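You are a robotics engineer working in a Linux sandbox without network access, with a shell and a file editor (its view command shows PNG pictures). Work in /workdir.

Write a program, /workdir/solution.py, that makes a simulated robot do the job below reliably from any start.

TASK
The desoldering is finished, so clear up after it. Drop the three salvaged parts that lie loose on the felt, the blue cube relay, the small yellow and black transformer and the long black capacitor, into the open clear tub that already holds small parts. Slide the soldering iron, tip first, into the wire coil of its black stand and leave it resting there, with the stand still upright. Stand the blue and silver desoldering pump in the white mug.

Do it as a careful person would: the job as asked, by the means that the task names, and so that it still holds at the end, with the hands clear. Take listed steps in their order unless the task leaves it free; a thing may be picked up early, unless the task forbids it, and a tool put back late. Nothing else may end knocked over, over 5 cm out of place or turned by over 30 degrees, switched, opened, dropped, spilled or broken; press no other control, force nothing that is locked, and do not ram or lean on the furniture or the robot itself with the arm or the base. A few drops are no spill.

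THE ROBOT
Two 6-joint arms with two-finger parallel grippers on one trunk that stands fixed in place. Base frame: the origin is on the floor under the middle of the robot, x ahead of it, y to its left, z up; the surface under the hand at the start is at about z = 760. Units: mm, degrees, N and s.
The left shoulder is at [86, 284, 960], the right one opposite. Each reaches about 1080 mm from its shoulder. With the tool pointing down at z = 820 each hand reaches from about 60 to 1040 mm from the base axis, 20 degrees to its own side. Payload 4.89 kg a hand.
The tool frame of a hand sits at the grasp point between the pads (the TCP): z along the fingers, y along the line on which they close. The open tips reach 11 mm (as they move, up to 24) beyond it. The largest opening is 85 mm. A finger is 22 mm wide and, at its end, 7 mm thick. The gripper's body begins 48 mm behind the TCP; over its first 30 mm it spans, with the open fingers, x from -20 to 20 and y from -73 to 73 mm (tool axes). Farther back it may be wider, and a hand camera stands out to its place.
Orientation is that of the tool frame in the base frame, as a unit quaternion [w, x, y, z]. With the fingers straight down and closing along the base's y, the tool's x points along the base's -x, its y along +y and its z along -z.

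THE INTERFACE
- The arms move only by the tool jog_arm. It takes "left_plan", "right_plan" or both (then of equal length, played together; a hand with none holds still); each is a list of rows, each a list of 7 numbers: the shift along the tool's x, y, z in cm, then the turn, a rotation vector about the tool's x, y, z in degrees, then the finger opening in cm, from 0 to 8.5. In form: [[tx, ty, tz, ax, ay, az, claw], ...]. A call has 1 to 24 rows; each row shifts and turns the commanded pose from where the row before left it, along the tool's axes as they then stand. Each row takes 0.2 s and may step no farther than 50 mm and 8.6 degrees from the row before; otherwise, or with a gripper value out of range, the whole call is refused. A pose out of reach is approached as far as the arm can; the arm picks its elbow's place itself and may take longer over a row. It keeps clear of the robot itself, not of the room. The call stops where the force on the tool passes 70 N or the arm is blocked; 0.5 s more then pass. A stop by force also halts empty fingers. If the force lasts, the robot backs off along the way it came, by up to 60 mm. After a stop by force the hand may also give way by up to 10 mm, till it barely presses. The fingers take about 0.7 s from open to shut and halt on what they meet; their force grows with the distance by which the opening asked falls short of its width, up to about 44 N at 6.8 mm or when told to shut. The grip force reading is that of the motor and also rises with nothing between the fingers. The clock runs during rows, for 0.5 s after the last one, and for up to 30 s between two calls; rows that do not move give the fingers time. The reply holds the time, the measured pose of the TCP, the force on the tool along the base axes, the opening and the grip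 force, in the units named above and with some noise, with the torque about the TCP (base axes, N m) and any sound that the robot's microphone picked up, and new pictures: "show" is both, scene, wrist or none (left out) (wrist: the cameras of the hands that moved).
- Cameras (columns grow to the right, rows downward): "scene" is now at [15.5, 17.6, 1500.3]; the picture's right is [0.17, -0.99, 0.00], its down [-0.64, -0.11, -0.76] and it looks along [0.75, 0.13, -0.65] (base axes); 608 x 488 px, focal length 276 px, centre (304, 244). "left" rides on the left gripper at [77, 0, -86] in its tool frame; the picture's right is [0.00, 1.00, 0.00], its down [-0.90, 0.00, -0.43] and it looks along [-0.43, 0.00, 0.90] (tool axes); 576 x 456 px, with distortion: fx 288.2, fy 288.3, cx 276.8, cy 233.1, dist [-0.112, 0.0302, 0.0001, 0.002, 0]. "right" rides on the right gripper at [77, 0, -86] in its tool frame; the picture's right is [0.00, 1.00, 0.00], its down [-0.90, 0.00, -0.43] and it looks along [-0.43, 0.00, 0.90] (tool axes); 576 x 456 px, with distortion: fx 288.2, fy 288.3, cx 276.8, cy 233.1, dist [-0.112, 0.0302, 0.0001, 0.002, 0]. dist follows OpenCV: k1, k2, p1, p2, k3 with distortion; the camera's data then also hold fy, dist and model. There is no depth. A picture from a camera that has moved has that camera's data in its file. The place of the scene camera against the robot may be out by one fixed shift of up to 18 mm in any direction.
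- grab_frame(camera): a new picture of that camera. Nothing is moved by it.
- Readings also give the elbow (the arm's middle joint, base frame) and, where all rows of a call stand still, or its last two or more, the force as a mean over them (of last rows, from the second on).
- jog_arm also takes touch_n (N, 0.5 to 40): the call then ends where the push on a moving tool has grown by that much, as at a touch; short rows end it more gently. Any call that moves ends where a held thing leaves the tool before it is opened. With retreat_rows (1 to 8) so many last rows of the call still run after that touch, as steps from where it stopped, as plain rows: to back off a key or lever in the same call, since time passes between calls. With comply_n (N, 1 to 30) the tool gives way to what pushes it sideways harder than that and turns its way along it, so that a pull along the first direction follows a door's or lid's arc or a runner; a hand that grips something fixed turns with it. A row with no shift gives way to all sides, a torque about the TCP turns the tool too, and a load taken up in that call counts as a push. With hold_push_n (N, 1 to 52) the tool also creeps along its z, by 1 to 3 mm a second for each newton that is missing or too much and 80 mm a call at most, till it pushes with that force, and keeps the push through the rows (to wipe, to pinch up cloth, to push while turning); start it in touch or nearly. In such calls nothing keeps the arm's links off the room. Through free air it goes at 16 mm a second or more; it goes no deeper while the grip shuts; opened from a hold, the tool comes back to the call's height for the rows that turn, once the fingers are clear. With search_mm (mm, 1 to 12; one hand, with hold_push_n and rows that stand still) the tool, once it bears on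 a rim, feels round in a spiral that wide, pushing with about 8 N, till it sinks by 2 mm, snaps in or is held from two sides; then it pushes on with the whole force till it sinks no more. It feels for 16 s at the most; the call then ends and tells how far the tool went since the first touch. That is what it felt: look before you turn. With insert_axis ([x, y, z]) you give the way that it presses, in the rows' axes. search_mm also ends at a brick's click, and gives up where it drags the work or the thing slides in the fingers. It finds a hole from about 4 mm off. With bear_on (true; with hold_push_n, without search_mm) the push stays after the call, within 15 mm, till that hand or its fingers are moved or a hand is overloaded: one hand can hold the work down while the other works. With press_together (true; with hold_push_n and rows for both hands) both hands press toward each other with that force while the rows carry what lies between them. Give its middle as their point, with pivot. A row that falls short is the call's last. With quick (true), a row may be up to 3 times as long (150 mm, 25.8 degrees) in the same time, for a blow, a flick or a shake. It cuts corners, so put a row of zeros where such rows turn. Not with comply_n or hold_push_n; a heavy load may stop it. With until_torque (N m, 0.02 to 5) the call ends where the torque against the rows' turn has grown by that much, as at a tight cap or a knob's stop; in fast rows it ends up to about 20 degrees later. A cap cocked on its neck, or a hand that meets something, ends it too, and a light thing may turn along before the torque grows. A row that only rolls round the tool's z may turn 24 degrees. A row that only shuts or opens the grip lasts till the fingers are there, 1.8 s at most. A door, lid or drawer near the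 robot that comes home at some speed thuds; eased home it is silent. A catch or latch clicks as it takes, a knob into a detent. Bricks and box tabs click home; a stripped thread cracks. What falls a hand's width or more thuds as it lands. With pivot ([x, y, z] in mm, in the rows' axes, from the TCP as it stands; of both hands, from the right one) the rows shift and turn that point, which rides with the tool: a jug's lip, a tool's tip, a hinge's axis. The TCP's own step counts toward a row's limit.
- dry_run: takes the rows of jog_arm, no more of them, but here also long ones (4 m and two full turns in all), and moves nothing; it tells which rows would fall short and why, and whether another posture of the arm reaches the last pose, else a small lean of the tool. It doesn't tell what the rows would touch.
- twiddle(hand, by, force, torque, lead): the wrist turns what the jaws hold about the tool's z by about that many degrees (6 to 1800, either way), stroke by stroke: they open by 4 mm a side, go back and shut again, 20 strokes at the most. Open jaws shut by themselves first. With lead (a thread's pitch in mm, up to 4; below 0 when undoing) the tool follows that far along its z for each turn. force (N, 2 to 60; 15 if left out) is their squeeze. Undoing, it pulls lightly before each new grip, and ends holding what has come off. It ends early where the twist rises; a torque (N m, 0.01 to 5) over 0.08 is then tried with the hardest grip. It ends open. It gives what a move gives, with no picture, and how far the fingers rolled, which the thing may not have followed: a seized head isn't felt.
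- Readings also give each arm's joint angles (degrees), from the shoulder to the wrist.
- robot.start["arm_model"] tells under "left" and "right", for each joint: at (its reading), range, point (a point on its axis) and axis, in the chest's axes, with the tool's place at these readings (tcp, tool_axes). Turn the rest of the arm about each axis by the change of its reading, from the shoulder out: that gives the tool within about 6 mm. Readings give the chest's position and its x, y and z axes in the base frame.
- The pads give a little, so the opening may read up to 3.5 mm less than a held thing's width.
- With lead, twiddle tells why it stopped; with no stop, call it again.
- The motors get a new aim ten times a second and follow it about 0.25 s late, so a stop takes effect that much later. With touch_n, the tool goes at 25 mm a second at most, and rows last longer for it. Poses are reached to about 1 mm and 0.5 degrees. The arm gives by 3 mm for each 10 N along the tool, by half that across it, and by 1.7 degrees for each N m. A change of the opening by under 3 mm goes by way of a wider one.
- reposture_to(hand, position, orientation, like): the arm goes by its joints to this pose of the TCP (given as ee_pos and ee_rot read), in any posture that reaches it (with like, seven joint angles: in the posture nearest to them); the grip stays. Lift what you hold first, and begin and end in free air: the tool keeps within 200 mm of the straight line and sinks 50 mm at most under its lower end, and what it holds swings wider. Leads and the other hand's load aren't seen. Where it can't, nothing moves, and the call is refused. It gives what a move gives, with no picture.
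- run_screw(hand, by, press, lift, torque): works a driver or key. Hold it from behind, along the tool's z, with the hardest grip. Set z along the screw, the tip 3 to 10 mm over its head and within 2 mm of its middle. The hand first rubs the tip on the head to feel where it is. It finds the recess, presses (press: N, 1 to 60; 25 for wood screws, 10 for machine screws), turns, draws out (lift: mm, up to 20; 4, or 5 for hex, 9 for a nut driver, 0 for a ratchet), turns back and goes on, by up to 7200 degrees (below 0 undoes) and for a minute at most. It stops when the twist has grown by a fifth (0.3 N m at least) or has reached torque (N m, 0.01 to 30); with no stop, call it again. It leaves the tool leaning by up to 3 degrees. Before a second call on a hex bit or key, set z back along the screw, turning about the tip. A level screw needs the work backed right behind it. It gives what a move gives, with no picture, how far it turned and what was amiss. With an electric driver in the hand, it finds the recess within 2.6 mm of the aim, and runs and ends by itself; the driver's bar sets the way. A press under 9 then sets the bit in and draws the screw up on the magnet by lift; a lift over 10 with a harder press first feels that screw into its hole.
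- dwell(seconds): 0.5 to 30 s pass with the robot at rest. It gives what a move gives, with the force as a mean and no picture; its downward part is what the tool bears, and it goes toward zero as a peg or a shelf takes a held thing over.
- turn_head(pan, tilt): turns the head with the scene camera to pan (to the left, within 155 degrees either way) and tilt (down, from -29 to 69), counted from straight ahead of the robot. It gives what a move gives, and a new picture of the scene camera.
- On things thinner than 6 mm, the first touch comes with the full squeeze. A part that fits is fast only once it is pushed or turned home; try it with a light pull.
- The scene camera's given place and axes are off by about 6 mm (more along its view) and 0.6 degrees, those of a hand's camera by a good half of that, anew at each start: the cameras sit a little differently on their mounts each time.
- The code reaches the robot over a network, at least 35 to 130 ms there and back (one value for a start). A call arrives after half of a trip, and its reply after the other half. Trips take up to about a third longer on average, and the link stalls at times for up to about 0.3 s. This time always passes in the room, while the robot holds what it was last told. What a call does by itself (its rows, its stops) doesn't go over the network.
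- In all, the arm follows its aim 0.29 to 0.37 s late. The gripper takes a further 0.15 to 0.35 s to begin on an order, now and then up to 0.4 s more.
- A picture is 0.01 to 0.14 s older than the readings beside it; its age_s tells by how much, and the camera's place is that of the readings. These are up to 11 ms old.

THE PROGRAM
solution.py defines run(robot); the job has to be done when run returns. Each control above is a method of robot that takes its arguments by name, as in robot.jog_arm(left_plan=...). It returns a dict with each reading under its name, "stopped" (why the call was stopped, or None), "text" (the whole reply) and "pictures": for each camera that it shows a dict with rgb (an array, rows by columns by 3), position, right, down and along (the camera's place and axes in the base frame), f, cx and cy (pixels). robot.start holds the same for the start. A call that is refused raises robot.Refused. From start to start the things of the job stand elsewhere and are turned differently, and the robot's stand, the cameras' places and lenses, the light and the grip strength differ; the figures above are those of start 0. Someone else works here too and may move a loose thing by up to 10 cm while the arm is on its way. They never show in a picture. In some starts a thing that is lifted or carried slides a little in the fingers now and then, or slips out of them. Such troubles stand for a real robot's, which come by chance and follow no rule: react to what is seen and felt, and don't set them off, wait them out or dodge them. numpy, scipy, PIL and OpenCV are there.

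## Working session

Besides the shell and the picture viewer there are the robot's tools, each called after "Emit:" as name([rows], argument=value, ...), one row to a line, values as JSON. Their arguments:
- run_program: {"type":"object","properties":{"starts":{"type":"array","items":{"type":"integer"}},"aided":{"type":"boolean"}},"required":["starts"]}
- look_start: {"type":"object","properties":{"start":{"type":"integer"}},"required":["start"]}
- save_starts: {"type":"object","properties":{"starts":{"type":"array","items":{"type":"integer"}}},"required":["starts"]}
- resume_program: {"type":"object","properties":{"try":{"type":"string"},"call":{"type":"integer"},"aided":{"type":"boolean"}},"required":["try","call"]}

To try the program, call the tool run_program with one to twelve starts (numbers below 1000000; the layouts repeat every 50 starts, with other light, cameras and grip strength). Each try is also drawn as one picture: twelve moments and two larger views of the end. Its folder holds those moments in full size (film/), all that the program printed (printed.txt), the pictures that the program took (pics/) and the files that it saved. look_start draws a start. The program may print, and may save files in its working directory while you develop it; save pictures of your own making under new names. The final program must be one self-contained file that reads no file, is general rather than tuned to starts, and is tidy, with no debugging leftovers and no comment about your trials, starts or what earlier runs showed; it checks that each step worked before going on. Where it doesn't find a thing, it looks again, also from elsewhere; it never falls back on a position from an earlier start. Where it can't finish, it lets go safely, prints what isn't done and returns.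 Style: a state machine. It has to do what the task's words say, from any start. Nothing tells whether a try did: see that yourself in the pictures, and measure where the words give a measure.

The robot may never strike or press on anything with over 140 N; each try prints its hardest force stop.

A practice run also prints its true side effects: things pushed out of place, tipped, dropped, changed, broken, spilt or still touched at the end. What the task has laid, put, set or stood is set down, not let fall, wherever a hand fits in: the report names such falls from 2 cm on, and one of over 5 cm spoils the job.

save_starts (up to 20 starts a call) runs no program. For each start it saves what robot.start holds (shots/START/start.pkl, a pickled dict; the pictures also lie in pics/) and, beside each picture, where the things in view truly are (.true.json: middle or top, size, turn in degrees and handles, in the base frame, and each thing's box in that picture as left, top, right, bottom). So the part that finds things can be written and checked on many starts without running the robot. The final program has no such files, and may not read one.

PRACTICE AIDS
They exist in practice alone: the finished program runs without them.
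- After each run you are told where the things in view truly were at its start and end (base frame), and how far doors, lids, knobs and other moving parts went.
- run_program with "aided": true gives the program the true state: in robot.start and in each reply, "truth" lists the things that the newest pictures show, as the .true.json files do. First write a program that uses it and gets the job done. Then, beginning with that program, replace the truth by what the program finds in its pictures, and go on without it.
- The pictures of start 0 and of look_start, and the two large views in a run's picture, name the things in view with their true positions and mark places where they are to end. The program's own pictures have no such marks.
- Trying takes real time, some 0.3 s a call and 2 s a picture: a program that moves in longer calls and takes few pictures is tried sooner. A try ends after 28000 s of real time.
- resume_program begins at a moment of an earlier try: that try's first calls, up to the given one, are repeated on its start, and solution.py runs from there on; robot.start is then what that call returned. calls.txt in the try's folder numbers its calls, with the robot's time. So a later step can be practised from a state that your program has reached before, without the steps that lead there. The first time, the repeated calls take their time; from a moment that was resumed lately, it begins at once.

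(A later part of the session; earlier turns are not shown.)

```bash
cd /workdir && cat src/h_job.py
```

```text
# ---------------------------------------------------------------- the state machine

class Job:
    """Each state is a method that does one step, checks it and returns the next state.

    begin -> choose -> overlook -> approach -> grasp (-> hoist) -> carry -> align -> lower (-> work_in)
    -> release -> verify -> choose ... -> inspect -> finish. A step that fails leads (by back_out) to recover, and on to
    relocate or set_down.
    """
    HOVER, TRIES = 85.0, 7
    TIGHTEST = -5.0  # The room's model has more than this to spare; it is used up only as a last resort.

    def __init__(self, robot):
        self.robot, self.body = robot, Body(robot)
        self.bench = Bench(self.body)
        self.chores = [PartChore(RELAY, 16.0, (0, 90, 180, 270), (0, -8, 8, -16, 16), 0),
                       PartChore(TRANSFORMER, 15.0, (0, 90, 180, 270), (0, -8, 8), 120),
                       PartChore(CAPACITOR, 12.5, (0, 180), (0, -8, 8), 240), IronChore(), PumpChore()]
        self.done, self.setbacks, self.inspected = set(), collections.Counter(), False
        self.chore, self.hand, self.watchers, self.failed_grips = self.chores[0], 'left', [], []
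        self.grip = self.hold = self.seat = self.way_out = None

    def run(self):
        state = self.begin
        while state:
            try:
                state = state()
            except (Trouble, self.robot.Refused) as trouble:
                print(f'{state.__name__}: {trouble}')
                state = None if state == self.finish else self.recover

    # -- planning

    def best_seat(self, hand, hold):
        """The best (cost, tool pose, way out) at the target for a thing held like this, or None."""
        chore, place = self.chore, self.bench.places[self.chore.target]
        seats = chore.seats(place, hold)
        poses = [chore.passage(T, out, place) for _, T, out in seats]
        for cost, k in self.body.rank(hand, [seat[0] for seat in seats], poses, self.TIGHTEST, opening=chore.width + chore.loosen,
                                      load=NOTHING, ignore=chore.thing, parked=True):
            return cost, *seats[k][1:]
        return None

    def entrance(self):
        """Choose the seat for the thing in the hand, and return the tool pose before it."""
        seat = self.best_seat(self.hand, self.hold)
        if not seat:
            raise Trouble(f'no room at the {self.chore.target.name}')
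        _, self.seat, self.way_out = seat
        return self.drawn(self.seat, self.chore.stops[0])

    def best_grip(self):
        """The best (hand, tool pose) for taking the thing, with its target in mind."""
        chore = self.chore
        place = self.bench.places[chore.thing]
        costs, grips = zip(*chore.grips(place))
        costs = costs + 80 * self.bench.clutter(grips, chore.width, chore.opening)
        for failed in self.failed_grips:
            costs += [15 * (sum(gap(G, failed)) < 20) for G in grips]
        poses = [[G @ shift(z=-self.HOVER), G, shift(z=chore.lift) @ G] for G in grips]
        options = []
        for hand in HANDS:
            across = max(-SIDE[hand] * place[1, 3] - 150, 0) / 20
            for cost, k in self.body.rank(hand, costs + across, poses, self.TIGHTEST, 20 if isinstance(chore, RodChore) else 1,
                                          opening=chore.opening, pads=False, ignore=chore.thing, parked=True):
                seat = self.best_seat(hand, inverse(grips[k]) @ place)
                if seat:
                    options.append((cost + seat[0], hand, k, shift(*chore.stops[0] * seat[2]) @ seat[1]))
        options.sort(key=lambda option: option[0])
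        for detours, (_, hand, k, goal) in itertools.product((0, 300), options):
            if self.body.route(hand, goal, poses[k][2], detours, opening=chore.opening, ignore=chore.thing, parked=True,
                               load=moved(inverse(grips[k]) @ place, chore.thing.balls)):
                return hand, grips[k]
        raise Trouble(f'no room to take the {chore.thing.name}')

    # -- what is in the hand

    def holding(self):
        return self.hold is not None and self.body.width(self.hand) > self.chore.narrowest

    def check_hold(self):
        if not self.holding():
            raise Trouble(f'the {self.chore.thing.name} is not in the hand')

    def set_hold(self, hold):
        self.hold = hold
        for carried, balls in ((self.body.load, self.chore.thing.balls), (self.body.cord_ends, self.chore.thing.cord_ends)):
            carried[self.hand] = NOTHING if hold is None else moved(hold, balls)

    def measure_hold(self, views):
        """Take from the pictures how a long tool lies in the fingers now; a thin grip is off its axis."""
        chore = self.chore
        views = [view.without(self.bench.places[chore.target], chore.target.solids) for view in views]
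        off = (chore.width - self.body.width(self.hand)) / 2
        self.set_hold(chore.thing.in_fingers(views, self.body.tool(self.hand), self.hold, (-off, off) if off > 2 else [0]))

    def let_go(self):
        """Open the fingers just clear of the thing, and remember where it left them."""
        body, hand = self.body, self.hand
        if self.hold is not None:
            self.bench.places[self.chore.thing] = body.tool(hand) @ self.hold
        self.set_hold(None)
        body.set_claw(hand, max(body.width(hand), self.chore.width) + self.chore.loosen)

    def lay_down(self):
        """Lower the thing until it bears on something, and leave it there."""
        body, hand = self.body, self.hand
        height = lowest(moved(body.tool(hand), body.load[hand])) - TABLE
        body.slide(hand, shift(z=-height - 4) @ body.tool(hand), 4, touch_n=3)
        self.let_go()
        body.slide(hand, body.tool(hand) @ shift(z=-60))

    def short(self):
        """How far the tool is from the seat, along the way in."""
        return dot(self.body.tool(self.hand)[:3, 3] - self.seat[:3, 3], self.way_out)

    def drawn(self, T, short):
        """A tool pose, slid along the way in until it is this far from the seat."""
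        return shift(*(short - dot(T[:3, 3] - self.seat[:3, 3], self.way_out)) * self.way_out) @ T

    # -- checks by eye

    def watch(self):
        """New views from the watching cameras, without the fingers that work."""
        body, hand = self.body, self.hand
        return [body.look(watcher).without(body.tool(hand), finger_solids(body.width(hand))) for watcher in self.watchers]

    def line_up(self, stop):
        """Look at the target and the thing, and correct until they are in line. False if that takes a new plan."""
        body, chore, hand = self.body, self.chore, self.hand
        for _ in range(4):
            views = self.watch()
            self.check_hold()
            if isinstance(chore, RodChore):
                self.measure_hold(views)
            views = [view.without(body.tool(hand) @ self.hold, chore.thing.solids) for view in views]
            in_view = chore.target.showing(views, self.bench.places[chore.target])
            if in_view and not self.bench.update(chore.target, views):
                return False
            _, self.seat, self.way_out = min(chore.seats(self.bench.places[chore.target], self.hold),
                                             key=lambda seat: sum(gap(seat[1], self.seat)))
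            goal = self.drawn(self.seat, stop)
            distance, angle = gap(body.tool(hand), goal)
            if distance > 25 or angle > 15:
                return False
            body.settle(hand, goal)
            if distance < 5 and angle < 3 or chore.target is TUB:
                return True
        return False

    def resting(self, views):
        """Whether the views show the target upright, and the thing in it or else gone from the felt."""
        chore, thing = self.chore, self.chore.thing
        if not self.bench.update(chore.target, views):
            return False
        place = self.bench.places[chore.target]
        if chore.target is TUB:
            return not self.bench.search(thing, views, around(place[:3, 3], 200), strictness=1.5)
        expected = max(chore.rests(place), key=lambda T: thing.quality(views, T, alone=False))
        T = thing.fit_free(views, expected)
        if thing.quality(views, T, alone=False) < 0.45 or gap(T, expected)[0] > 25:
            return False
        self.bench.note(thing, T)
        return True

    def confirmed(self):
        """Whether the thing is seen to rest in its target, from one side or another."""
        return any(self.resting(views) for views in self.bench.glances(self.chore.target, [self.hand, OTHER[self.hand]]))

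    # -- states

    def begin(self):
        for hand in HANDS:
            T = self.body.tool(hand)
            self.body.slide(hand, shift(z=max(HIGH - T[2, 3], 1)) @ T, 36)
        self.bench.survey((STAND, TUB, MUG, IRON, PUMP) + PARTS)
        if {IRON, PUMP} <= self.bench.sure and self.bench.on_cord(PUMP):
            self.chores.insert(len(PARTS), AsideChore())
        return self.choose

    def choose(self):
        left = [c for c in self.chores if c not in self.done and self.setbacks[c] < self.TRIES]
        if not left:
            return self.finish if self.inspected else self.inspect
        self.chore = left[0]
        return self.overlook if {self.chore.thing, self.chore.target} <= self.bench.sure else self.relocate

    def overlook(self):
        """Look down on the thing's place, to see that nothing has been put in the hand's way."""
        self.hand, _ = self.best_grip()
        self.bench.review(next(self.bench.glances(self.chore.thing, [self.hand]), []))
        return self.approach

    def approach(self):
        """Hover over the thing, and follow it until the view from there agrees with the plan."""
        body, chore = self.body, self.chore
        for looks in range(6):
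            hand, self.grip = self.best_grip()
            hover = self.grip @ shift(z=-self.HOVER)
            distance, angle = gap(body.tool(hand), hover)
            if looks and hand == self.hand and distance < 25 and angle < 25:
                body.slide(hand, hover)
                return self.grasp
            self.hand = hand
            body.park(OTHER[hand])
            body.set_claw(hand, chore.opening)
            body.travel(hand, hover)
            views = [self.bench.look(hand)]
            self.bench.review(views)
            if not self.bench.update(chore.thing, views):
                raise Trouble(f'the {chore.thing.name} is no longer there')
        raise Trouble(f'the {chore.thing.name} does not stay in one place')

    def grasp(self):
        """Close in by eye. What the fingertips meet in the last millimetres lies flat, and they close above it."""
        body, chore, hand = self.body, self.chore, self.hand
        place = self.bench.places[chore.thing]
        hold = inverse(self.grip) @ place
        for height, options in ((32, {}), (0, dict(step=5, touch_n=4))):
            goal = place @ inverse(hold) @ shift(z=-height)
            met = body.slide(hand, goal, **options)
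            if met and gap(body.tool(hand), goal)[0] > 6:
                raise Trouble(f'the fingers met something on the way to the {chore.thing.name}')
            quality, seen = chore.thing.track([body.look(hand)], place)
            if quality >= chore.thing.least and gap(seen, place)[0] < 6:
                place = seen
            elif height:
                raise Trouble(f'the {chore.thing.name} has moved')
        body.settle(hand, shift(z=chore.step_over if met else 0) @ place @ inverse(hold))
        body.set_claw(hand, 0)
        if not chore.narrowest < body.width(hand) < chore.width + 8:
            raise Trouble(f'the fingers did not close on the {chore.thing.name}')
        self.set_hold(inverse(body.tool(hand)) @ place)
        self.bench.take(chore.thing)
        if body.slide(hand, shift(z=chore.lift) @ body.tool(hand)):
            raise Trouble(f'the {chore.thing.name} did not come up')
        self.check_hold()
        return {AsideChore: self.set_aside, IronChore: self.hoist}.get(type(chore), self.carry)

    def set_aside(self):
        self.chores.remove(self.chore)
        self.bench.places[self.chore.thing] = self.bench.aside(self.chore.thing)
        return self.set_down

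    def hoist(self):
        """Cross the bench high up, so that the cord passes over the small things and does not sweep them along."""
        for T, height in ((self.body.tool(self.hand), 440), (self.entrance(), 380)):
            self.body.soar(self.hand, T, height)
            self.check_hold()
        return self.carry

    def carry(self):
        """Bring the thing before its target."""
        self.body.park(OTHER[self.hand])
        self.body.travel(self.hand, self.entrance(), 24)
        self.check_hold()
        return self.align

    def align(self):
        """Have the free hand watch a long tool from the side, and line the thing up before its target."""
        body, chore, hand = self.body, self.chore, self.hand
        self.watchers = [hand]
        if isinstance(chore, RodChore):
            across = unit(np.cross(self.seat[:3, 2] if chore.target is MUG else self.way_out, UP))
            point = (body.tool(hand) @ self.hold)[:3, 3] - 20 * self.way_out
            body.reserved[hand] = chore.passage(self.seat, self.way_out, self.bench.places[chore.target])
            sides, all_round = np.array([across, -across]) - 0.7 * UP, ring(1, -0.8, 12)
            if any(body.gaze(OTHER[hand], point, sights, distance)
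                   for sights, distance in ((sides, 170), (sides, 240), (all_round, 300), (all_round, 390))):
                self.watchers.append(OTHER[hand])
            body.reserved[hand] = []
        if not self.line_up(chore.stops[0]):
            raise Trouble(f'the {chore.thing.name} is not in line with the {chore.target.name}')
        return self.lower

    def lower(self):
        """Go in, looking again on the way where the fit is close, and the last bit by feel."""
        body, chore, hand = self.body, self.chore, self.hand
        for stop in chore.stops[1:]:
            if body.slide(hand, self.drawn(self.seat, stop), 5, touch_n=3) or not self.line_up(stop):
                return self.back_out
        body.slide(hand, self.drawn(self.seat, 14), 5, touch_n=3)
        met = body.slide(hand, self.drawn(self.seat, -chore.beyond), 1.2, touch_n=chore.touch)
        self.check_hold()
        if not chore.arrived(self.short(), met):
            return self.back_out
        return self.work_in if chore.target is STAND else self.release

    def work_in(self):
        """Press the iron in lightly, and wiggle it ever more widely wherever it does not sink."""
        body, chore, hand = self.body, self.chore, self.hand
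        centre, wiggles = body.tool(hand), chore.wiggles()
        while wiggles and self.short() > -chore.HOME - 8:
            before = self.short()
            poses = self.drawn(centre, before) @ self.hold @ wiggles.pop(0) @ inverse(self.hold)
            body.jog(hand, [body.tool(hand), *poses], hold_push_n=2.0, insert_axis=(-self.hold[:3, 0]).tolist())
            self.check_hold()
            if self.short() < before - 1.0:
                centre, wiggles = body.tool(hand), chore.wiggles()
            elif self.short() < 4 - chore.HOME:
                return self.release
        if wiggles or self.short() > 4:
            return self.back_out
        if self.short() > -6:
            body.slide(hand, chore.eased(self.drawn(centre, self.short()), self.bench.places[STAND]), 4)
        return self.release

    def back_out(self):
        self.check_hold()
        self.body.slide(self.hand, self.drawn(self.body.tool(self.hand), self.chore.stops[0]), 5)
        raise Trouble(f'the {self.chore.thing.name} did not come to bear in the {self.chore.target.name}')

    def release(self):
        body, chore, hand = self.body, self.chore, self.hand
        self.let_go()
        if isinstance(chore, RodChore):
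            body.room.put(chore.thing, self.bench.places[chore.thing])
        if body.slide(hand, chore.retreat(body.tool(hand), self.way_out)):
            raise Trouble(f'the hand did not come clear of the {chore.thing.name}')
        return self.verify

    def verify(self):
        if not self.resting(self.watch()) and not self.confirmed():
            raise Trouble(f'the {self.chore.thing.name} is not seen in the {self.chore.target.name}')
        self.done.add(self.chore)
        return self.choose

    def recover(self):
        """Count the setback. Go on with what is in the hand, or free the hand and doubt the thing's place."""
        body, chore, hand = self.body, self.chore, self.hand
        self.setbacks[chore] += 1
        body.reserved[hand] = []
        self.failed_grips += [self.grip] if self.grip is not None else []
        if self.setbacks[chore] > self.TRIES + 2:
            return self.finish
        if self.holding():
            self.bench.sure.discard(chore.target)
            afresh = self.setbacks[chore] % 4 == 0 or self.setbacks[chore] >= self.TRIES
            return self.set_down if afresh or isinstance(chore, AsideChore) else self.relocate
        self.let_go()
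        if body.judge(hand, [body.tool(hand)])[0] < 40:
            body.slide(hand, body.tool(hand) @ shift(z=-60))
        self.bench.sure.discard(chore.thing)
        return self.choose

    def relocate(self):
        """Look again for whichever of the thing and its target is in doubt."""
        chore, bench, hands = self.chore, self.bench, [self.hand, OTHER[self.hand]]
        bench.locate(chore.target, hands[::-1] if self.holding() else hands)
        if self.holding():
            return self.carry
        if chore.thing in bench.places and chore.over_target(bench.places) and self.confirmed():
            self.done.add(chore)
            return self.choose
        bench.locate(chore.thing, hands)
        return self.overlook

    def set_down(self):
        """Put the thing at its place on the felt, or below the hand if there is no way there."""
        above = shift(z=50) @ self.bench.places[self.chore.thing] @ inverse(self.hold)
        if self.body.route(self.hand, above):
            self.body.travel(self.hand, above, 24)
        self.lay_down()
        self.bench.update(self.chore.thing, [self.bench.look(self.hand)])
        return self.choose

    def inspect(self):
        """A last look at the long tools, which later work may have disturbed."""
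        self.inspected = True
        for self.chore in [c for c in self.chores if c in self.done and isinstance(c, RodChore)]:
            if not self.confirmed():
                self.done.remove(self.chore)
                self.bench.sure.discard(self.chore.thing)
        return self.choose

    def finish(self):
        for chore in self.chores:
            if chore not in self.done:
                print('Not done:', chore.text)
        if self.holding():
            self.lay_down()
        for hand in HANDS:
            self.body.park(hand)
        return None


def run(robot):
    Job(robot).run()
```

```bash
cd /workdir && cat src/a_base.py src/b_arm.py
```

```text
"""Clear up after desoldering: parts into the tub, iron into its stand, pump into the mug.

The hand cameras survey the bench and are calibrated on the felt's pattern. Each thing is found
by laying a model of its shape and colours over the pictures, and is looked at again just
before it is touched. A model of the arms keeps every move clear of what was seen. Units: mm,
degrees and N.
"""
import collections
import copy
import itertools

import cv2
import numpy as np
from scipy import ndimage
from scipy.optimize import least_squares
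from scipy.spatial.transform import Rotation

TABLE = 760.0
HIGH = 1185.0
HANDS = ('left', 'right')
OTHER = dict(left='right', right='left')
SIDE = dict(left=1, right=-1)
UP = np.array([0.0, 0.0, 1.0])
NOTHING = np.zeros((0, 4))


class Trouble(Exception):
    """A step did not work out."""


# ---------------------------------------------------------------- geometry

def unit(v):
    v = np.asarray(v, float)
    return v / np.maximum(np.linalg.norm(v, axis=-1, keepdims=True), 1e-9)


def dot(a, b):
    return (a * b).sum(-1)


def heading(degrees):
    return np.array([np.cos(np.radians(degrees)), np.sin(np.radians(degrees)), 0.0])


def pose(position=(0, 0, 0), rotation=np.eye(3)):
    T = np.eye(4)
    T[:3, :3], T[:3, 3] = rotation, position
    return T


def shift(x=0.0, y=0.0, z=0.0):
    return pose((x, y, z))


def turn(x=0.0, y=0.0, z=0.0):
    """The pose that only turns, by this rotation vector."""
    return pose(rotation=Rotation.from_rotvec([x, y, z], degrees=True).as_matrix())


def apply(T, points):
    return np.asarray(points, float) @ T[:3, :3].T + T[:3, 3]


def inverse(T):
    return pose(-T[:3, :3].T @ T[:3, 3], T[:3, :3].T)


def yaw_of(T):
    return float(np.degrees(np.arctan2(T[1, 0], T[0, 0])))


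def gap(A, B):
    """Distance and angle between two poses."""
    cosine = (np.trace(A[:3, :3].T @ B[:3, :3]) - 1) / 2
    return np.linalg.norm(A[:3, 3] - B[:3, 3]), np.degrees(np.arccos(np.clip(cosine, -1, 1)))


def between(A, B, step=10.0, angle=3.0):
    """Poses on the straight way from A to B, with both ends."""
    distance, degrees = gap(A, B)
    t = np.linspace(0, 1, int(max(distance / step, degrees / angle)) + 2)[:, None]
    spin = Rotation.from_matrix(A[:3, :3].T @ B[:3, :3]).as_rotvec()
    T = np.tile(np.eye(4), (len(t), 1, 1))
    T[:, :3, :3] = A[:3, :3] @ Rotation.from_rotvec(spin * t).as_matrix()
    T[:, :3, 3] = A[:3, 3] + t * (B[:3, 3] - A[:3, 3])
    return T


def downward(yaw, pitch=0.0, roll=0.0):
    """Fingers down with the camera towards `yaw`; pitch swings them towards the camera's side."""
    return turn(z=yaw) @ turn(x=180) @ turn(y=pitch) @ turn(x=roll)


def ring(radius, z=0.0, count=24):
    a = np.linspace(0, 2 * np.pi, count, endpoint=False)
    return np.column_stack([radius * np.cos(a), radius * np.sin(a), np.full(count, float(z))])


def box(*ranges):
    return np.array(list(itertools.product(*ranges)), float)


def beads(a, b, radius, count):
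    """Balls (x, y, z, radius) strung from a to b."""
    return np.column_stack([np.linspace(a, b, count), np.broadcast_to(radius, count)])


def moved(T, balls):
    return np.column_stack([apply(T, balls[:, :3]), balls[:, 3]])


def lowest(balls):
    return np.min(balls[:, 2] - balls[:, 3])


def nearness(balls, others):
    """For each of the balls, the free space to the nearest of the others."""
    a, b = balls[..., :3], others[:, :3]
    square = dot(a, a)[..., None] + dot(b, b) - 2 * a @ b.T
    return (np.sqrt(np.maximum(square, 0)) - others[:, 3]).min(-1) - balls[..., 3]


def floor_grid(x0, x1, y0, y1, z, step):
    X, Y = np.meshgrid(np.arange(x0, x1, step), np.arange(y0, y1, step), indexing='ij')
    return np.stack([X, Y, np.full(X.shape, z)], -1).astype(np.float32)


# ---------------------------------------------------------------- the arms and their room

def finger_reach(opening):
    """How far the fingertips stand beyond the TCP."""
    return np.sqrt(57.5 ** 2 - (opening / 2 - 5.7) ** 2) - 33.0


def finger_balls(opening):
    y, z = opening / 2 + 4, finger_reach(opening)
    return np.array([(x, s * y, z - back, 4.5) for s in (1, -1) for x in (-7, 7) for back in (4, 16)])


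def finger_solids(opening):
    """The fingers and their links, as convex solids in the tool frame."""
    y, z = opening / 2, finger_reach(opening)
    finger = [box((-12, 12), (y, y + 8), (z, z - 38)),
              np.vstack([box((-12, 12), (y + 2, y + 13), [z - 35]), box((-18, 18), (y + 2, y + 31), [z - 49]),
                         box((-18, 18), (6, 70), [-70])])]
    return [points * (1, s, 1) for s in (1, -1) for points in finger]


def hand_balls(opening):
    """The gripper behind its pads, its plug and its camera, as balls in the tool frame."""
    y, z = opening / 2, finger_reach(opening)
    half = [(6, y + 7, z - 31, 7), (-6, y + 7, z - 31, 7), (0, y + 17, z - 47, 15), (8, y / 2 + 8, -48, 12),
            (-8, y / 2 + 8, -48, 12), (7, y / 2 + 32, -48, 14), (-7, y / 2 + 32, -48, 14), (0, 50, -68, 19),
            (0, 22, -84, 28)]
    middle = [(0, 0, -108, 40), (0, 0, -138, 42), (-36, 0, -97, 23), (-36, 0, -121, 23),
              (78, 0, -95, 25), (52, 0, -112, 24)]
    return np.array(half + [(a, -b, c, r) for a, b, c, r in half] + middle, float)


def hanging(ends):
    """Balls for the room that cords may take as they arch from these ends down to the bench."""
    return np.array([(x, y, z, 75 + (top - z) / 7) for x, y, top in ends[:, :3]
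                     for z in np.arange(top - 45, TABLE + 40, -45)]).reshape(-1, 4)


class Arm:
    """Kinematics of one arm; the right one is the mirror image of the left."""
    FOOT = np.array([60.0, 420.0, 960.0])
    UPPER, FORE, INSET, WRIST, TOOL = 425.0, 392.0, 134.0, 100.0, 242.0
    LOW = np.array([-110, -70, 14, -55, 22, -168])
    HIGH = np.array([110, 100, 150, 255, 158, 168])

    def __init__(self, hand):
        self.mirror = np.array([1.0, 1.0 if hand == 'left' else -1.0, 1.0])

    @staticmethod
    def plane(azimuth):
        c, s = np.cos(azimuth), np.sin(azimuth)
        return np.stack([c, s, 0 * c], -1), np.stack([-s, c, 0 * c], -1)

    def joints(self, T):
        """Joint angles for tool poses; NaN where a pose is out of reach."""
        x, z = T[..., :3, 0] * self.mirror, T[..., :3, 2] * self.mirror
        wrist = T[..., :3, 3] * self.mirror - self.TOOL * z - self.FOOT
        with np.errstate(invalid='ignore'):
            azimuth = (np.arctan2(wrist[..., 1], wrist[..., 0])
                       + np.arcsin(self.INSET / np.hypot(wrist[..., 0], wrist[..., 1])))
            ahead, out = self.plane(azimuth)
            link = unit(np.cross(z, out))
            end = wrist - self.WRIST * link
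            u, v = dot(end, ahead), end[..., 2]
            elbow = np.arccos((u * u + v * v - self.UPPER ** 2 - self.FORE ** 2) / (2 * self.UPPER * self.FORE))
            shoulder = np.arctan2(u, v) - np.arctan2(self.FORE * np.sin(elbow),
                                                     self.UPPER + self.FORE * np.cos(elbow))
            bend = shoulder + elbow - np.arctan2(dot(link, ahead), link[..., 2]) + np.pi / 2
            q = np.degrees(np.stack([-azimuth, shoulder, elbow, bend, np.arccos(np.clip(-dot(z, out), -1, 1)),
                                     np.arctan2(dot(np.cross(link, x), z), -dot(link, x))], -1))
            q[..., 3] = (q[..., 3] + 76) % 360 - 76
        return q

    def slack(self, q):
        """Degrees left to the nearest joint limit."""
        return np.nan_to_num(np.minimum(q - self.LOW, self.HIGH - q).min(-1), nan=-99.0)

    def forward(self, q):
        """Tool poses and the balls of the arm's links for rows of joint angles."""
        q = np.radians(q)
        ahead, out = self.plane(-q[:, 0])

        def along(angle):
            return np.sin(angle)[:, None] * ahead + np.cos(angle)[:, None] * UP

        elbow = self.FOOT + self.UPPER * along(q[:, 1])
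        end = elbow + self.FORE * along(q[:, 1] + q[:, 2])
        link = along(q[:, 1] + q[:, 2] - q[:, 3] + np.pi / 2)
        wrist = end - self.INSET * out + self.WRIST * link
        z = -np.cos(q[:, 4:5]) * out + np.sin(q[:, 4:5]) * np.cross(out, link)
        x = -np.cos(q[:, 5:]) * link + np.sin(q[:, 5:]) * np.cross(z, link)
        T = np.tile(np.eye(4), (len(q), 1, 1))
        T[:, :3, 0], T[:, :3, 2] = x * self.mirror, z * self.mirror
        T[:, :3, 1] = np.cross(T[:, :3, 2], T[:, :3, 0])
        T[:, :3, 3] = (wrist + self.TOOL * z) * self.mirror
        bones = [(self.FOOT - 138 * out, elbow - 138 * out, 58, 7), (elbow - 170 * out, elbow + 20 * out, 62, 3),
                 (elbow - 7 * out, end - 7 * out, 45, 10), (end + 28 * out, end - 130 * out, 45, 5),
                 (wrist - 130 * link, wrist + 5 * link, 45, 4), (wrist - 30 * z, wrist + 80 * z, 44, 4)]
        centres = np.concatenate([np.linspace(a, b, n, axis=1) for a, b, _, n in bones], 1) * self.mirror
        radii = np.concatenate([np.full(n, r) for _, _, r, n in bones])
        return T, np.dstack([centres, np.broadcast_to(radii, centres.shape[:2])])


class Room:
    """What the arms must keep clear of: a height map of the bench, and balls for known things."""
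    X0, X1, Y0, Y1, CELL, TALLEST = 200.0, 1240.0, -900.0, 900.0, 8.0, 392.0

    def __init__(self):
        self.field = None
        self.things, self.cords = {}, {}

    def carve(self, views):
        """Wherever a camera sees felt, the way to it is free; all else on the bench may be solid."""
        self.cells = floor_grid(self.X0, self.X1, self.Y0, self.Y1, TABLE, self.CELL)
        self.height = np.full(self.cells.shape[:2], self.TALLEST)
        for level in np.arange(232.0, -1, -self.CELL):
            for view in views:
                self.height[view.sample(view.bare, self.cells + level * UP) > 0.9] = level
        felt = (from_above(views, [view.bare for view in views], self.cells)[0] > 0.8).sum((1, 2))
        bench = np.flatnonzero(felt > 0.35 * felt.max())
        self.height[:bench[0] + 2] = self.height[bench[-1] - 1:] = 0
        unknown = self.height == self.TALLEST
        self.height[unknown] = 64
        tall = ndimage.binary_opening(unknown, np.ones((5, 5)))
        self.height[ndimage.binary_dilation(tall, np.ones((5, 5)))] = self.TALLEST
        self.measure(self.things.values())

    def put(self, thing, T):
        """Let balls stand for a thing at T."""
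        self.things[thing], self.cords[thing] = moved(T, thing.balls), hanging(moved(T, thing.cord_ends))
        self.measure([self.things[thing]])

    def take(self, thing):
        self.things[thing] = self.cords[thing] = NOTHING

    def measure(self, things):
        """The distance from each place to the height map, once the blur of these things is taken out of it."""
        for x, y, z, radius in itertools.chain(*things):
            near = np.hypot(self.cells[..., 0] - x, self.cells[..., 1] - y) < radius + 12 + (z - TABLE) / 4
            self.height[near & (self.height < self.TALLEST)] = 0
        levels = np.arange(0.0, self.TALLEST + 200, self.CELL)
        free = (levels > self.height[..., None] - self.CELL) | (self.height[..., None] < 24)
        self.field = (ndimage.distance_transform_edt(free) * self.CELL - self.CELL / 2).astype(np.float32)

    def clearance(self, balls, others, ignore=None):
        """The free space around each of these balls, with further balls in the room and one thing left out."""
        centres = balls[..., :3]
        if self.field is None:
            room = centres[..., 2] - TABLE - self.TALLEST
            room[centres[..., 0] < self.X0] = 200.0
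        else:
            index = (centres - (self.X0, self.Y0, TABLE)) / self.CELL
            room = ndimage.map_coordinates(self.field, np.moveaxis(index, -1, 0), order=1, mode='nearest')
        things = [b for thing, b in self.things.items() if thing is not ignore]
        return np.minimum(room - balls[..., 3], nearness(balls, np.vstack([*things, *self.cords.values(), others])))
```

```bash
cd /workdir && cat src/e_robot.py src/f_bench.py
```

```text
# ---------------------------------------------------------------- moving and looking

PARK = {hand: shift(380, 400 * SIDE[hand], HIGH) @ downward(180) for hand in HANDS}
TRUNK = np.vstack([beads((0, 0, 1300), (0, 0, 1560), 130, 4)]
                  + [beads((30, y, 700), (30, y, 1180), 165, 7) for y in (-70, 70)])
SWING = np.array([1, 1, 1, 2, 2, 3])  # Degrees of each joint that move the hand about equally far.


class Body:
    """The robot, with moves that are checked against the room."""
    MARGIN = 12.0
    ALOFT = 135.0  # Above all loose things, wherever they may have been put.

    def __init__(self, robot):
        self.robot, self.state = robot, robot.start
        self.arms = {hand: Arm(hand) for hand in HANDS}
        self.claw = {hand: 85.0 for hand in HANDS}
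        self.load = {hand: NOTHING for hand in HANDS}
        self.cord_ends = {hand: NOTHING for hand in HANDS}
        self.reserved = {hand: [] for hand in HANDS}
        self.mounts = {hand: inverse(self.tool(hand)) @ given_place(robot.start['pictures'][hand]) for hand in HANDS}
        self.came = {hand: [] for hand in HANDS}
        self.room = Room()

    def tool(self, hand):
        w, x, y, z = self.state[hand + '_ee_rot']
        return pose(self.state[hand + '_ee_pos'], Rotation.from_quat([x, y, z, w]).as_matrix())

    def joints(self, hand):
        return np.delete(np.array(self.state[hand + '_joint angles'], float), 2)

    def width(self, hand):
        return self.state[hand + '_width']

    def view(self, hand, picture):
        return View(picture, hand, self.tool(hand), self.width(hand), self.mounts[hand])

    def look(self, hand):
        return self.view(hand, self.robot.grab_frame(camera=hand)['pictures'][hand])

    def balls(self, hand, q, extra):
        """The balls of the links and those given in the tool frame, for rows of joint angles."""
        T, links = self.arms[hand].forward(q)
        centres = extra[:, :3] @ T[:, :3, :3].transpose(0, 2, 1) + T[:, None, :3, 3]
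        return links, np.dstack([centres, np.broadcast_to(extra[:, 3], centres.shape[:2])])

    def taken_by(self, hand, parked):
        """Balls, with room to spare, for an arm where it is or parks, and where it is about to go."""
        arm = self.arms[hand]
        q = np.array([arm.joints(PARK[hand]) if parked else self.joints(hand), *map(arm.joints, self.reserved[hand])])
        opening = max(self.width(hand), 45.0)
        links, front = self.balls(hand, q, np.vstack([hand_balls(opening), finger_balls(opening)]))
        cords = [hanging(moved(T, self.cord_ends[hand])) for T in (self.tool(hand), *self.reserved[hand][:2])]
        return np.vstack([*links, *front, moved(self.tool(hand), self.load[hand]), *cords]) + (0, 0, 0, 18)

    def clearance(self, hand, q, opening=None, load=None, ignore=None, pads=True, parked=False):
        """For rows of joint angles, the free space around each ball of the arm, the hand and its load."""
        opening = self.width(hand) if opening is None else opening
        extra = [hand_balls(opening), self.load[hand] if load is None else load]
        links, front = self.balls(hand, q, np.vstack(extra + [finger_balls(opening)] * pads))
        rest = self.taken_by(OTHER[hand], parked)
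        space = [self.room.clearance(links, rest) - 8, links[:, 10:, 2] - links[:, 10:, 3] - TABLE - 30,
                 self.room.clearance(front, np.vstack([rest, TRUNK]), ignore), front[..., 2] - front[..., 3] - TABLE]
        camera = front[:, len(extra[0]) - 2:, None]
        space.append((np.linalg.norm(camera[..., :3] - links[:, None, 10:25, :3], axis=-1)
                      - camera[..., 3] - links[:, None, 10:25, 3]).min(-1))
        space += [links[:, -4:-3, 0] - 200, nearness(links[:, 20:], TRUNK)]
        return np.concatenate(space, 1)

    def judge(self, hand, poses, **how):
        """The clearance at each of these tool poses; far below zero where one is out of reach."""
        arm = self.arms[hand]
        q = arm.joints(np.asarray(poses))
        result = np.full(len(q), -999.0)
        reached = np.flatnonzero(arm.slack(q) > 0)
        for some in np.array_split(reached, len(reached) // 200 + 1):
            if len(some):
                result[some] = self.clearance(hand, q[some], **how).min(1)
        return result

    def rank(self, hand, costs, poses, least, count=1, **how):
        """The best (cost, index) of these rows of tool poses; tight room, tight joints and a long way cost more."""
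        costs, poses, arm = np.asarray(costs, float), np.asarray(poses), self.arms[hand]
        q = arm.joints(poses)
        slack = arm.slack(q).min(1)
        way = np.abs((q[:, 0] - self.joints(hand)) / SWING).max(1)
        costs = costs + np.maximum(14 - slack, 0) + way / 10
        order, best = [k for k in np.argsort(costs) if slack[k] > 2], []
        for first in range(0, len(order), 60):
            some = order[first:first + 60]
            if len(best) == count and best[-1][0] <= costs[some[0]]:
                break
            room = self.judge(hand, poses[some].reshape(-1, 4, 4), **how).reshape(len(some), -1).min(1)
            extra = np.interp(room - least, (0, 6, 15), (170, 18, 0))
            best += [(costs[k] + e, k) for k, e, r in zip(some, extra, room) if r >= least]
            best = sorted(best)[:count]
        return best

    def route(self, hand, goal, start=None, detours=500, **how):
        """A way to a tool pose, as straight legs of joint angles, or None. It is narrow only where its ends are."""
        arm, here = self.arms[hand], self.tool(hand) if start is None else start
        ends = np.array([arm.joints(here), arm.joints(goal)])
        if np.isnan(ends).any():
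            return None
        first, last = self.clearance(hand, ends, **how) - 1.0
        balls = np.vstack([hand_balls(85), finger_balls(self.width(hand)), self.load[hand]])
        aloft = [max(TABLE + self.ALOFT - lowest(moved(T, balls)), 0) for T in (here, goal)]
        rises = box((0, 40, 100, 180), (0, 40, 100, 180))
        rises = rises[np.argsort(rises.sum(1), kind='stable')]
        vias = [[arm.joints(shift(z=h) @ T) for h, T in zip(rise, (here, goal)) if h]
                for rise in (*rises + aloft, *rises)] + [self.came[hand][:0:-1], self.came[hand][::-1]]
        random = np.random.default_rng(int(self.state['time_s']))
        for spread in np.linspace(8, 45, detours):
            middles = [ends[0] + t * (ends[1] - ends[0]) for t in ((0.5,), (0.2, 0.8))[random.integers(2)]]
            jump = random.normal(0, spread, 6) * (0.6, 0.6, 0.6, 1, 1, 0.5) - (0, spread / 2, 0, 0, 0, 0)
            vias.append([np.clip(m + jump, arm.LOW, arm.HIGH) for m in middles])
        for widening, via in itertools.product((1.5, 0.0), vias):
            stops = np.array([ends[0], *via, ends[1]])
            if np.isnan(stops).any():
                continue
            legs = [np.linspace(a, b, int(np.abs((b - a) / SWING).max()) + 2) for a, b in zip(stops, stops[1:])]
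            q = np.vstack(legs)
            gone = widening * np.arange(len(q))[:, None]
            needed = np.minimum(self.MARGIN, np.minimum(first + gone, last + gone[::-1]))
            if all((self.clearance(hand, q[::k], **how) >= needed[::k]).all() for k in (8, 1)):
                return legs
        return None

    def jog(self, hand, poses, **options):
        """One call, with a row from each of these poses to the next. Returns why it stopped, or None."""
        rows = []
        for A, B in zip(poses, poses[1:]):
            D = inverse(A) @ B
            spin = Rotation.from_matrix(D[:3, :3]).as_rotvec(degrees=True)
            rows.append([float(v) for v in (*D[:3, 3] / 10, *spin, self.claw[hand] / 10)])
        self.state = self.robot.jog_arm(**{hand + '_plan': rows}, **options)
        return self.state['stopped']

    def follow(self, hand, poses, step, **options):
        """Jog through these poses, `step` mm a row at most. Returns why it stopped, or None."""
        stops = [poses[0]]
        for T, following in zip(poses[1:], list(poses[2:]) + [None]):
            distance, angle = (np.inf, 0) if following is None else gap(stops[-1], following)
            if distance > step or angle > min(8.0, step / 4):
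                stops += list(between(stops[-1], T, step * 1.001, 8.01)[1:])
        for rows in np.array_split(np.arange(len(stops) - 1), (len(stops) - 2) // 24 + 1):
            stopped = self.jog(hand, stops[rows[0]:rows[-1] + 2], **options)
            distance, angle = gap(self.tool(hand), stops[rows[-1] + 1])
            if stopped or distance > 8 or angle > 3:
                return stopped or f'the {hand} hand fell short'
        return None

    def slide(self, hand, goal, step=15.0, **options):
        """Go straight to a pose. Returns why the move stopped, or None."""
        return self.follow(hand, [self.tool(hand), goal], step, **options)

    def settle(self, hand, goal, step=15.0):
        """Take out what is left between the tool and a pose close by."""
        distance, angle = gap(self.tool(hand), goal)
        if distance > 0.8 or angle > 0.4:
            self.slide(hand, goal, step)

    def travel(self, hand, goal, step=36.0):
        """Go to a pose by a free way, slowly where that is narrow, and by a new way if the arm falls short."""
        for _ in range(3):
            legs = self.route(hand, goal)
            if legs is None:
                raise Trouble(f'no free way for the {hand} hand')
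            self.came[hand] = [q[0] for q in legs]
            for q in legs:
                narrow = self.clearance(hand, q).min() < 22
                stopped = self.follow(hand, self.arms[hand].forward(q)[0], min(step, 20.0) if narrow else step)
                if stopped:
                    break
            if not stopped or self.state['stopped']:
                break
        if stopped:
            raise Trouble(stopped)

    def soar(self, hand, T, height):
        """Go over a pose, as near to this height as the arm's reach and the room allow."""
        offsets = box((0, -60, -120), [0], TABLE + height - T[2, 3] - np.arange(0, 150, 30))
        poses = np.array([shift(*offset) @ T for offset in offsets])
        for _, k in self.rank(hand, -offsets @ (0.25, 0, 0.5), poses[:, None], 12, 4):
            if self.route(hand, poses[k], detours=0):
                return self.travel(hand, poses[k], 24)

    def set_claw(self, hand, opening):
        self.claw[hand] = float(np.clip(opening, 0, 85))
        self.state = self.robot.jog_arm(**{hand + '_plan': [[0] * 6 + [self.claw[hand] / 10]] * 2})

    def park(self, hand):
        if gap(self.tool(hand), PARK[hand])[0] > 10:
            self.travel(hand, PARK[hand])

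    def gaze(self, hand, point, sights, distance):
        """Aim a camera at a point, as near to one of these lines of sight as the room allows. False if it can't."""
        offset = np.array([20.0, 0.0, distance])
        eye = self.mounts[hand][:3, 3]
        if not len(self.load[hand]) and self.claw[hand] < 85 and self.judge(hand, [self.tool(hand)], opening=85.0) > 5:
            self.set_claw(hand, 85)
        turns = np.array([downward(*angles) for angles in itertools.product(
            range(0, 360, 30), range(-45, 46, 15), range(-45, 46, 15))])
        off = np.degrees(np.arccos(np.clip(turns[:, :3, :3] @ unit(offset - eye) @ unit(sights).T, -1, 1))).min(1)
        poses = np.array([shift(*point) @ R @ shift(*-offset) for R in turns[off < 40]])
        ray = beads(eye, offset - 70 * unit(offset - eye), -15, 12)
        for _, k in self.rank(hand, off[off < 40], poses[:, None], 12, 4, load=np.vstack([self.load[hand], ray])):
            if self.route(hand, poses[k]):
                self.travel(hand, poses[k])
                return True
        return False

class Bench:
    """Where the things were last known to be, and the looking that finds them."""

    def __init__(self, body):
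        self.body, self.places, self.sure = body, {}, set()
        self.views, self.recent, self.surveys = [], collections.deque(maxlen=8), 0

    def note(self, model, T):
        self.places[model] = T
        self.sure.add(model)
        self.body.room.put(model, T)

    def take(self, model):
        """The thing has left its place in a hand."""
        self.sure.discard(model)
        self.body.room.take(model)

    def look(self, hand):
        self.recent.append(self.body.look(hand))
        return self.recent[-1]

    def tour(self, views):
        """Pictures of the whole bench: first from above all that may stand there, then from close by."""
        body = self.body
        for hand in HANDS:
            body.park(hand)
            views.append(body.look(hand))
        for hand, side in SIDE.items():
            for T in (shift(790, side * 190, HIGH) @ downward(side * -45, 18),
                      shift(480, side * 250, HIGH) @ downward(180, 8)):
                body.travel(hand, T)
                views.append(body.look(hand))
            body.park(hand)
        if body.room.field is None:
            body.room.carve(views)
        for hand, side in SIDE.items():
            for x, y, yaw, pitch in ((600, 60, -90, -10), (700, -20, 90, 15)):
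                poses = [shift(x - back, side * (y - over), 960 + up) @ downward(side * yaw, pitch)
                         for up in (0, 40, 80, 150) for over in (0, 60, 120) for back in (0, 80)]
                for k in np.flatnonzero(body.judge(hand, poses) > 25)[:1]:
                    body.travel(hand, poses[k])
                    views.append(body.look(hand))
            body.park(hand)
        return views

    def survey(self, models):
        """Map the bench and find these things on it. The first survey also calibrates the cameras."""
        body, first = self.body, not self.views
        self.surveys += 1
        self.views = self.tour([body.look(hand) for hand in HANDS if first])
        if first:
            body.mounts = calibrate(self.views, body.mounts)
        body.room.carve(self.views)
        for model in models:
            self.search(model, self.views, BENCH)

    def vacant(self, model, T):
        """Whether a part or a vessel at T would be neither in a vessel nor a piece of a larger thing."""
        point = apply(T, model.middle)[:2]
        if model in PARTS or model in (TUB, MUG):
            others = (TUB, MUG, STAND, IRON, PUMP) if model in PARTS else (TUB, MUG)
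            for other in self.sure.intersection(others) - {model}:
                balls = moved(self.places[other], other.footing)
                if (np.linalg.norm(balls[:, :2] - point, axis=1) < balls[:, 3] + getattr(model, 'radius', 3)).any():
                    return False
        return True

    def search(self, model, views, area, strictness=1.0):
        """Find a thing in an area (x0, x1, y0, y1). Returns whether the views show it there."""
        quality, T = model.find(views, area, lambda T: self.vacant(model, T))
        self.sure.discard(model)
        if quality >= strictness * model.least:
            self.note(model, T)
        return model in self.sure

    def update(self, model, views):
        """Take a thing's place from new views, which may show it moved. Returns whether they show it."""
        quality, T = model.track(views, self.places[model])
        if quality >= 1.5 * model.least:
            self.note(model, T)
            return True
        return self.search(model, views, around(apply(self.places[model], model.middle), 130))

    def review(self, views):
        """Follow the things that stand on the bench, where these views clearly show one of them shifted."""
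        for model in self.sure & {TUB, MUG, STAND}:
            place = self.places[model]
            if views and model.track(views, place)[0] < 1.5 * model.least:
                quality, T = model.find(views, around(place[:3, 3], 120), lambda T: self.vacant(model, T))
                if quality >= 1.5 * model.least and gap(T, place)[0] > 12 and gap(T, place)[1] < 60:
                    self.note(model, T)

    def glances(self, model, hands):
        """Ever more views of a thing's last place, from above and from the sides."""
        body, views = self.body, []
        point = np.r_[apply(self.places[model], model.middle)[:2], TABLE + 30]
        for hand in hands:
            if not len(body.load[OTHER[hand]]):
                body.park(OTHER[hand])
            for sight in (-UP, heading(50) - 1.5 * UP, heading(-50) - 1.5 * UP):
                if body.gaze(hand, point, [sight], 240):
                    views.append(self.look(hand))
                    yield views

    def locate(self, model, hands):
        """Make sure of a thing: about its last place, then with free hands all over the bench."""
        if model not in self.sure and model in self.places:
            area = around(apply(self.places[model], model.middle), 200)
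            any(self.search(model, views, area) for views in self.glances(model, hands))
        if model not in self.sure and self.surveys < 4 and not any(len(load) for load in self.body.load.values()):
            self.survey([model])
        if model not in self.sure:
            raise Trouble(f'the {model.name} was not found')

    def share(self, colour, spots, without=None):
        """How much of a colour the nearest views show on the felt under these spots, with one thing left out."""
        spots = np.dstack([spots[..., :2], np.full(spots.shape[:2], TABLE + 3)])
        covered, known = 0, 1e-9
        for view in (*self.views, *self.recent):
            view = view.without(self.places[without], without.solids) if without else view
            weight = view.sample(view.seen, spots) * (200 / np.linalg.norm(view.eye - spots[0, 0])) ** 4
            covered, known = covered + weight * view.sample(view.colours[colour], spots), known + weight
        return covered / known

    def clutter(self, grips, width, opening):
        """For each grip, the share of the felt under the fingers that something else covers."""
        ys = np.linspace(width / 2 + 5, opening / 2 + 9, 6)
        tips = box(np.linspace(-13, 13, 7), np.r_[ys, -ys], [finger_reach(opening)])
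        return ramp(self.share('any', np.array([apply(G, tips) for G in grips])), 0.3, 0.7).mean(1)

    def on_cord(self, model):
        """Whether something black runs up to a long thing from both sides."""
        sides = np.array([box(np.arange(10, model.length), side * np.arange(17, 23), [0]) for side in (1, -1)])
        return ((self.share('black', apply(self.places[model], sides), model) > 0.8).sum(1) > 5).all()

    def aside(self, model):
        """A pose on bare felt for a long thing, close to where it was."""
        offsets = np.vstack([ring(radius, count=16) for radius in (45, 60, 80, 110)])
        poses = [shift(*offset) @ self.places[model] for offset in offsets]
        area = box(np.arange(-15, model.length + 15, 3), np.arange(-30, 31, 3), [0])
        covered = ramp(self.share('any', np.array([apply(T, area) for T in poses]), model), 0.3, 0.7).mean(1)
        to_iron = np.linalg.norm([(T - self.places[IRON])[:3, 3] for T in poses], axis=1)
        return poses[np.argmin(8000 * covered + np.linalg.norm(offsets, axis=1) - 0.5 * to_iron)]
```

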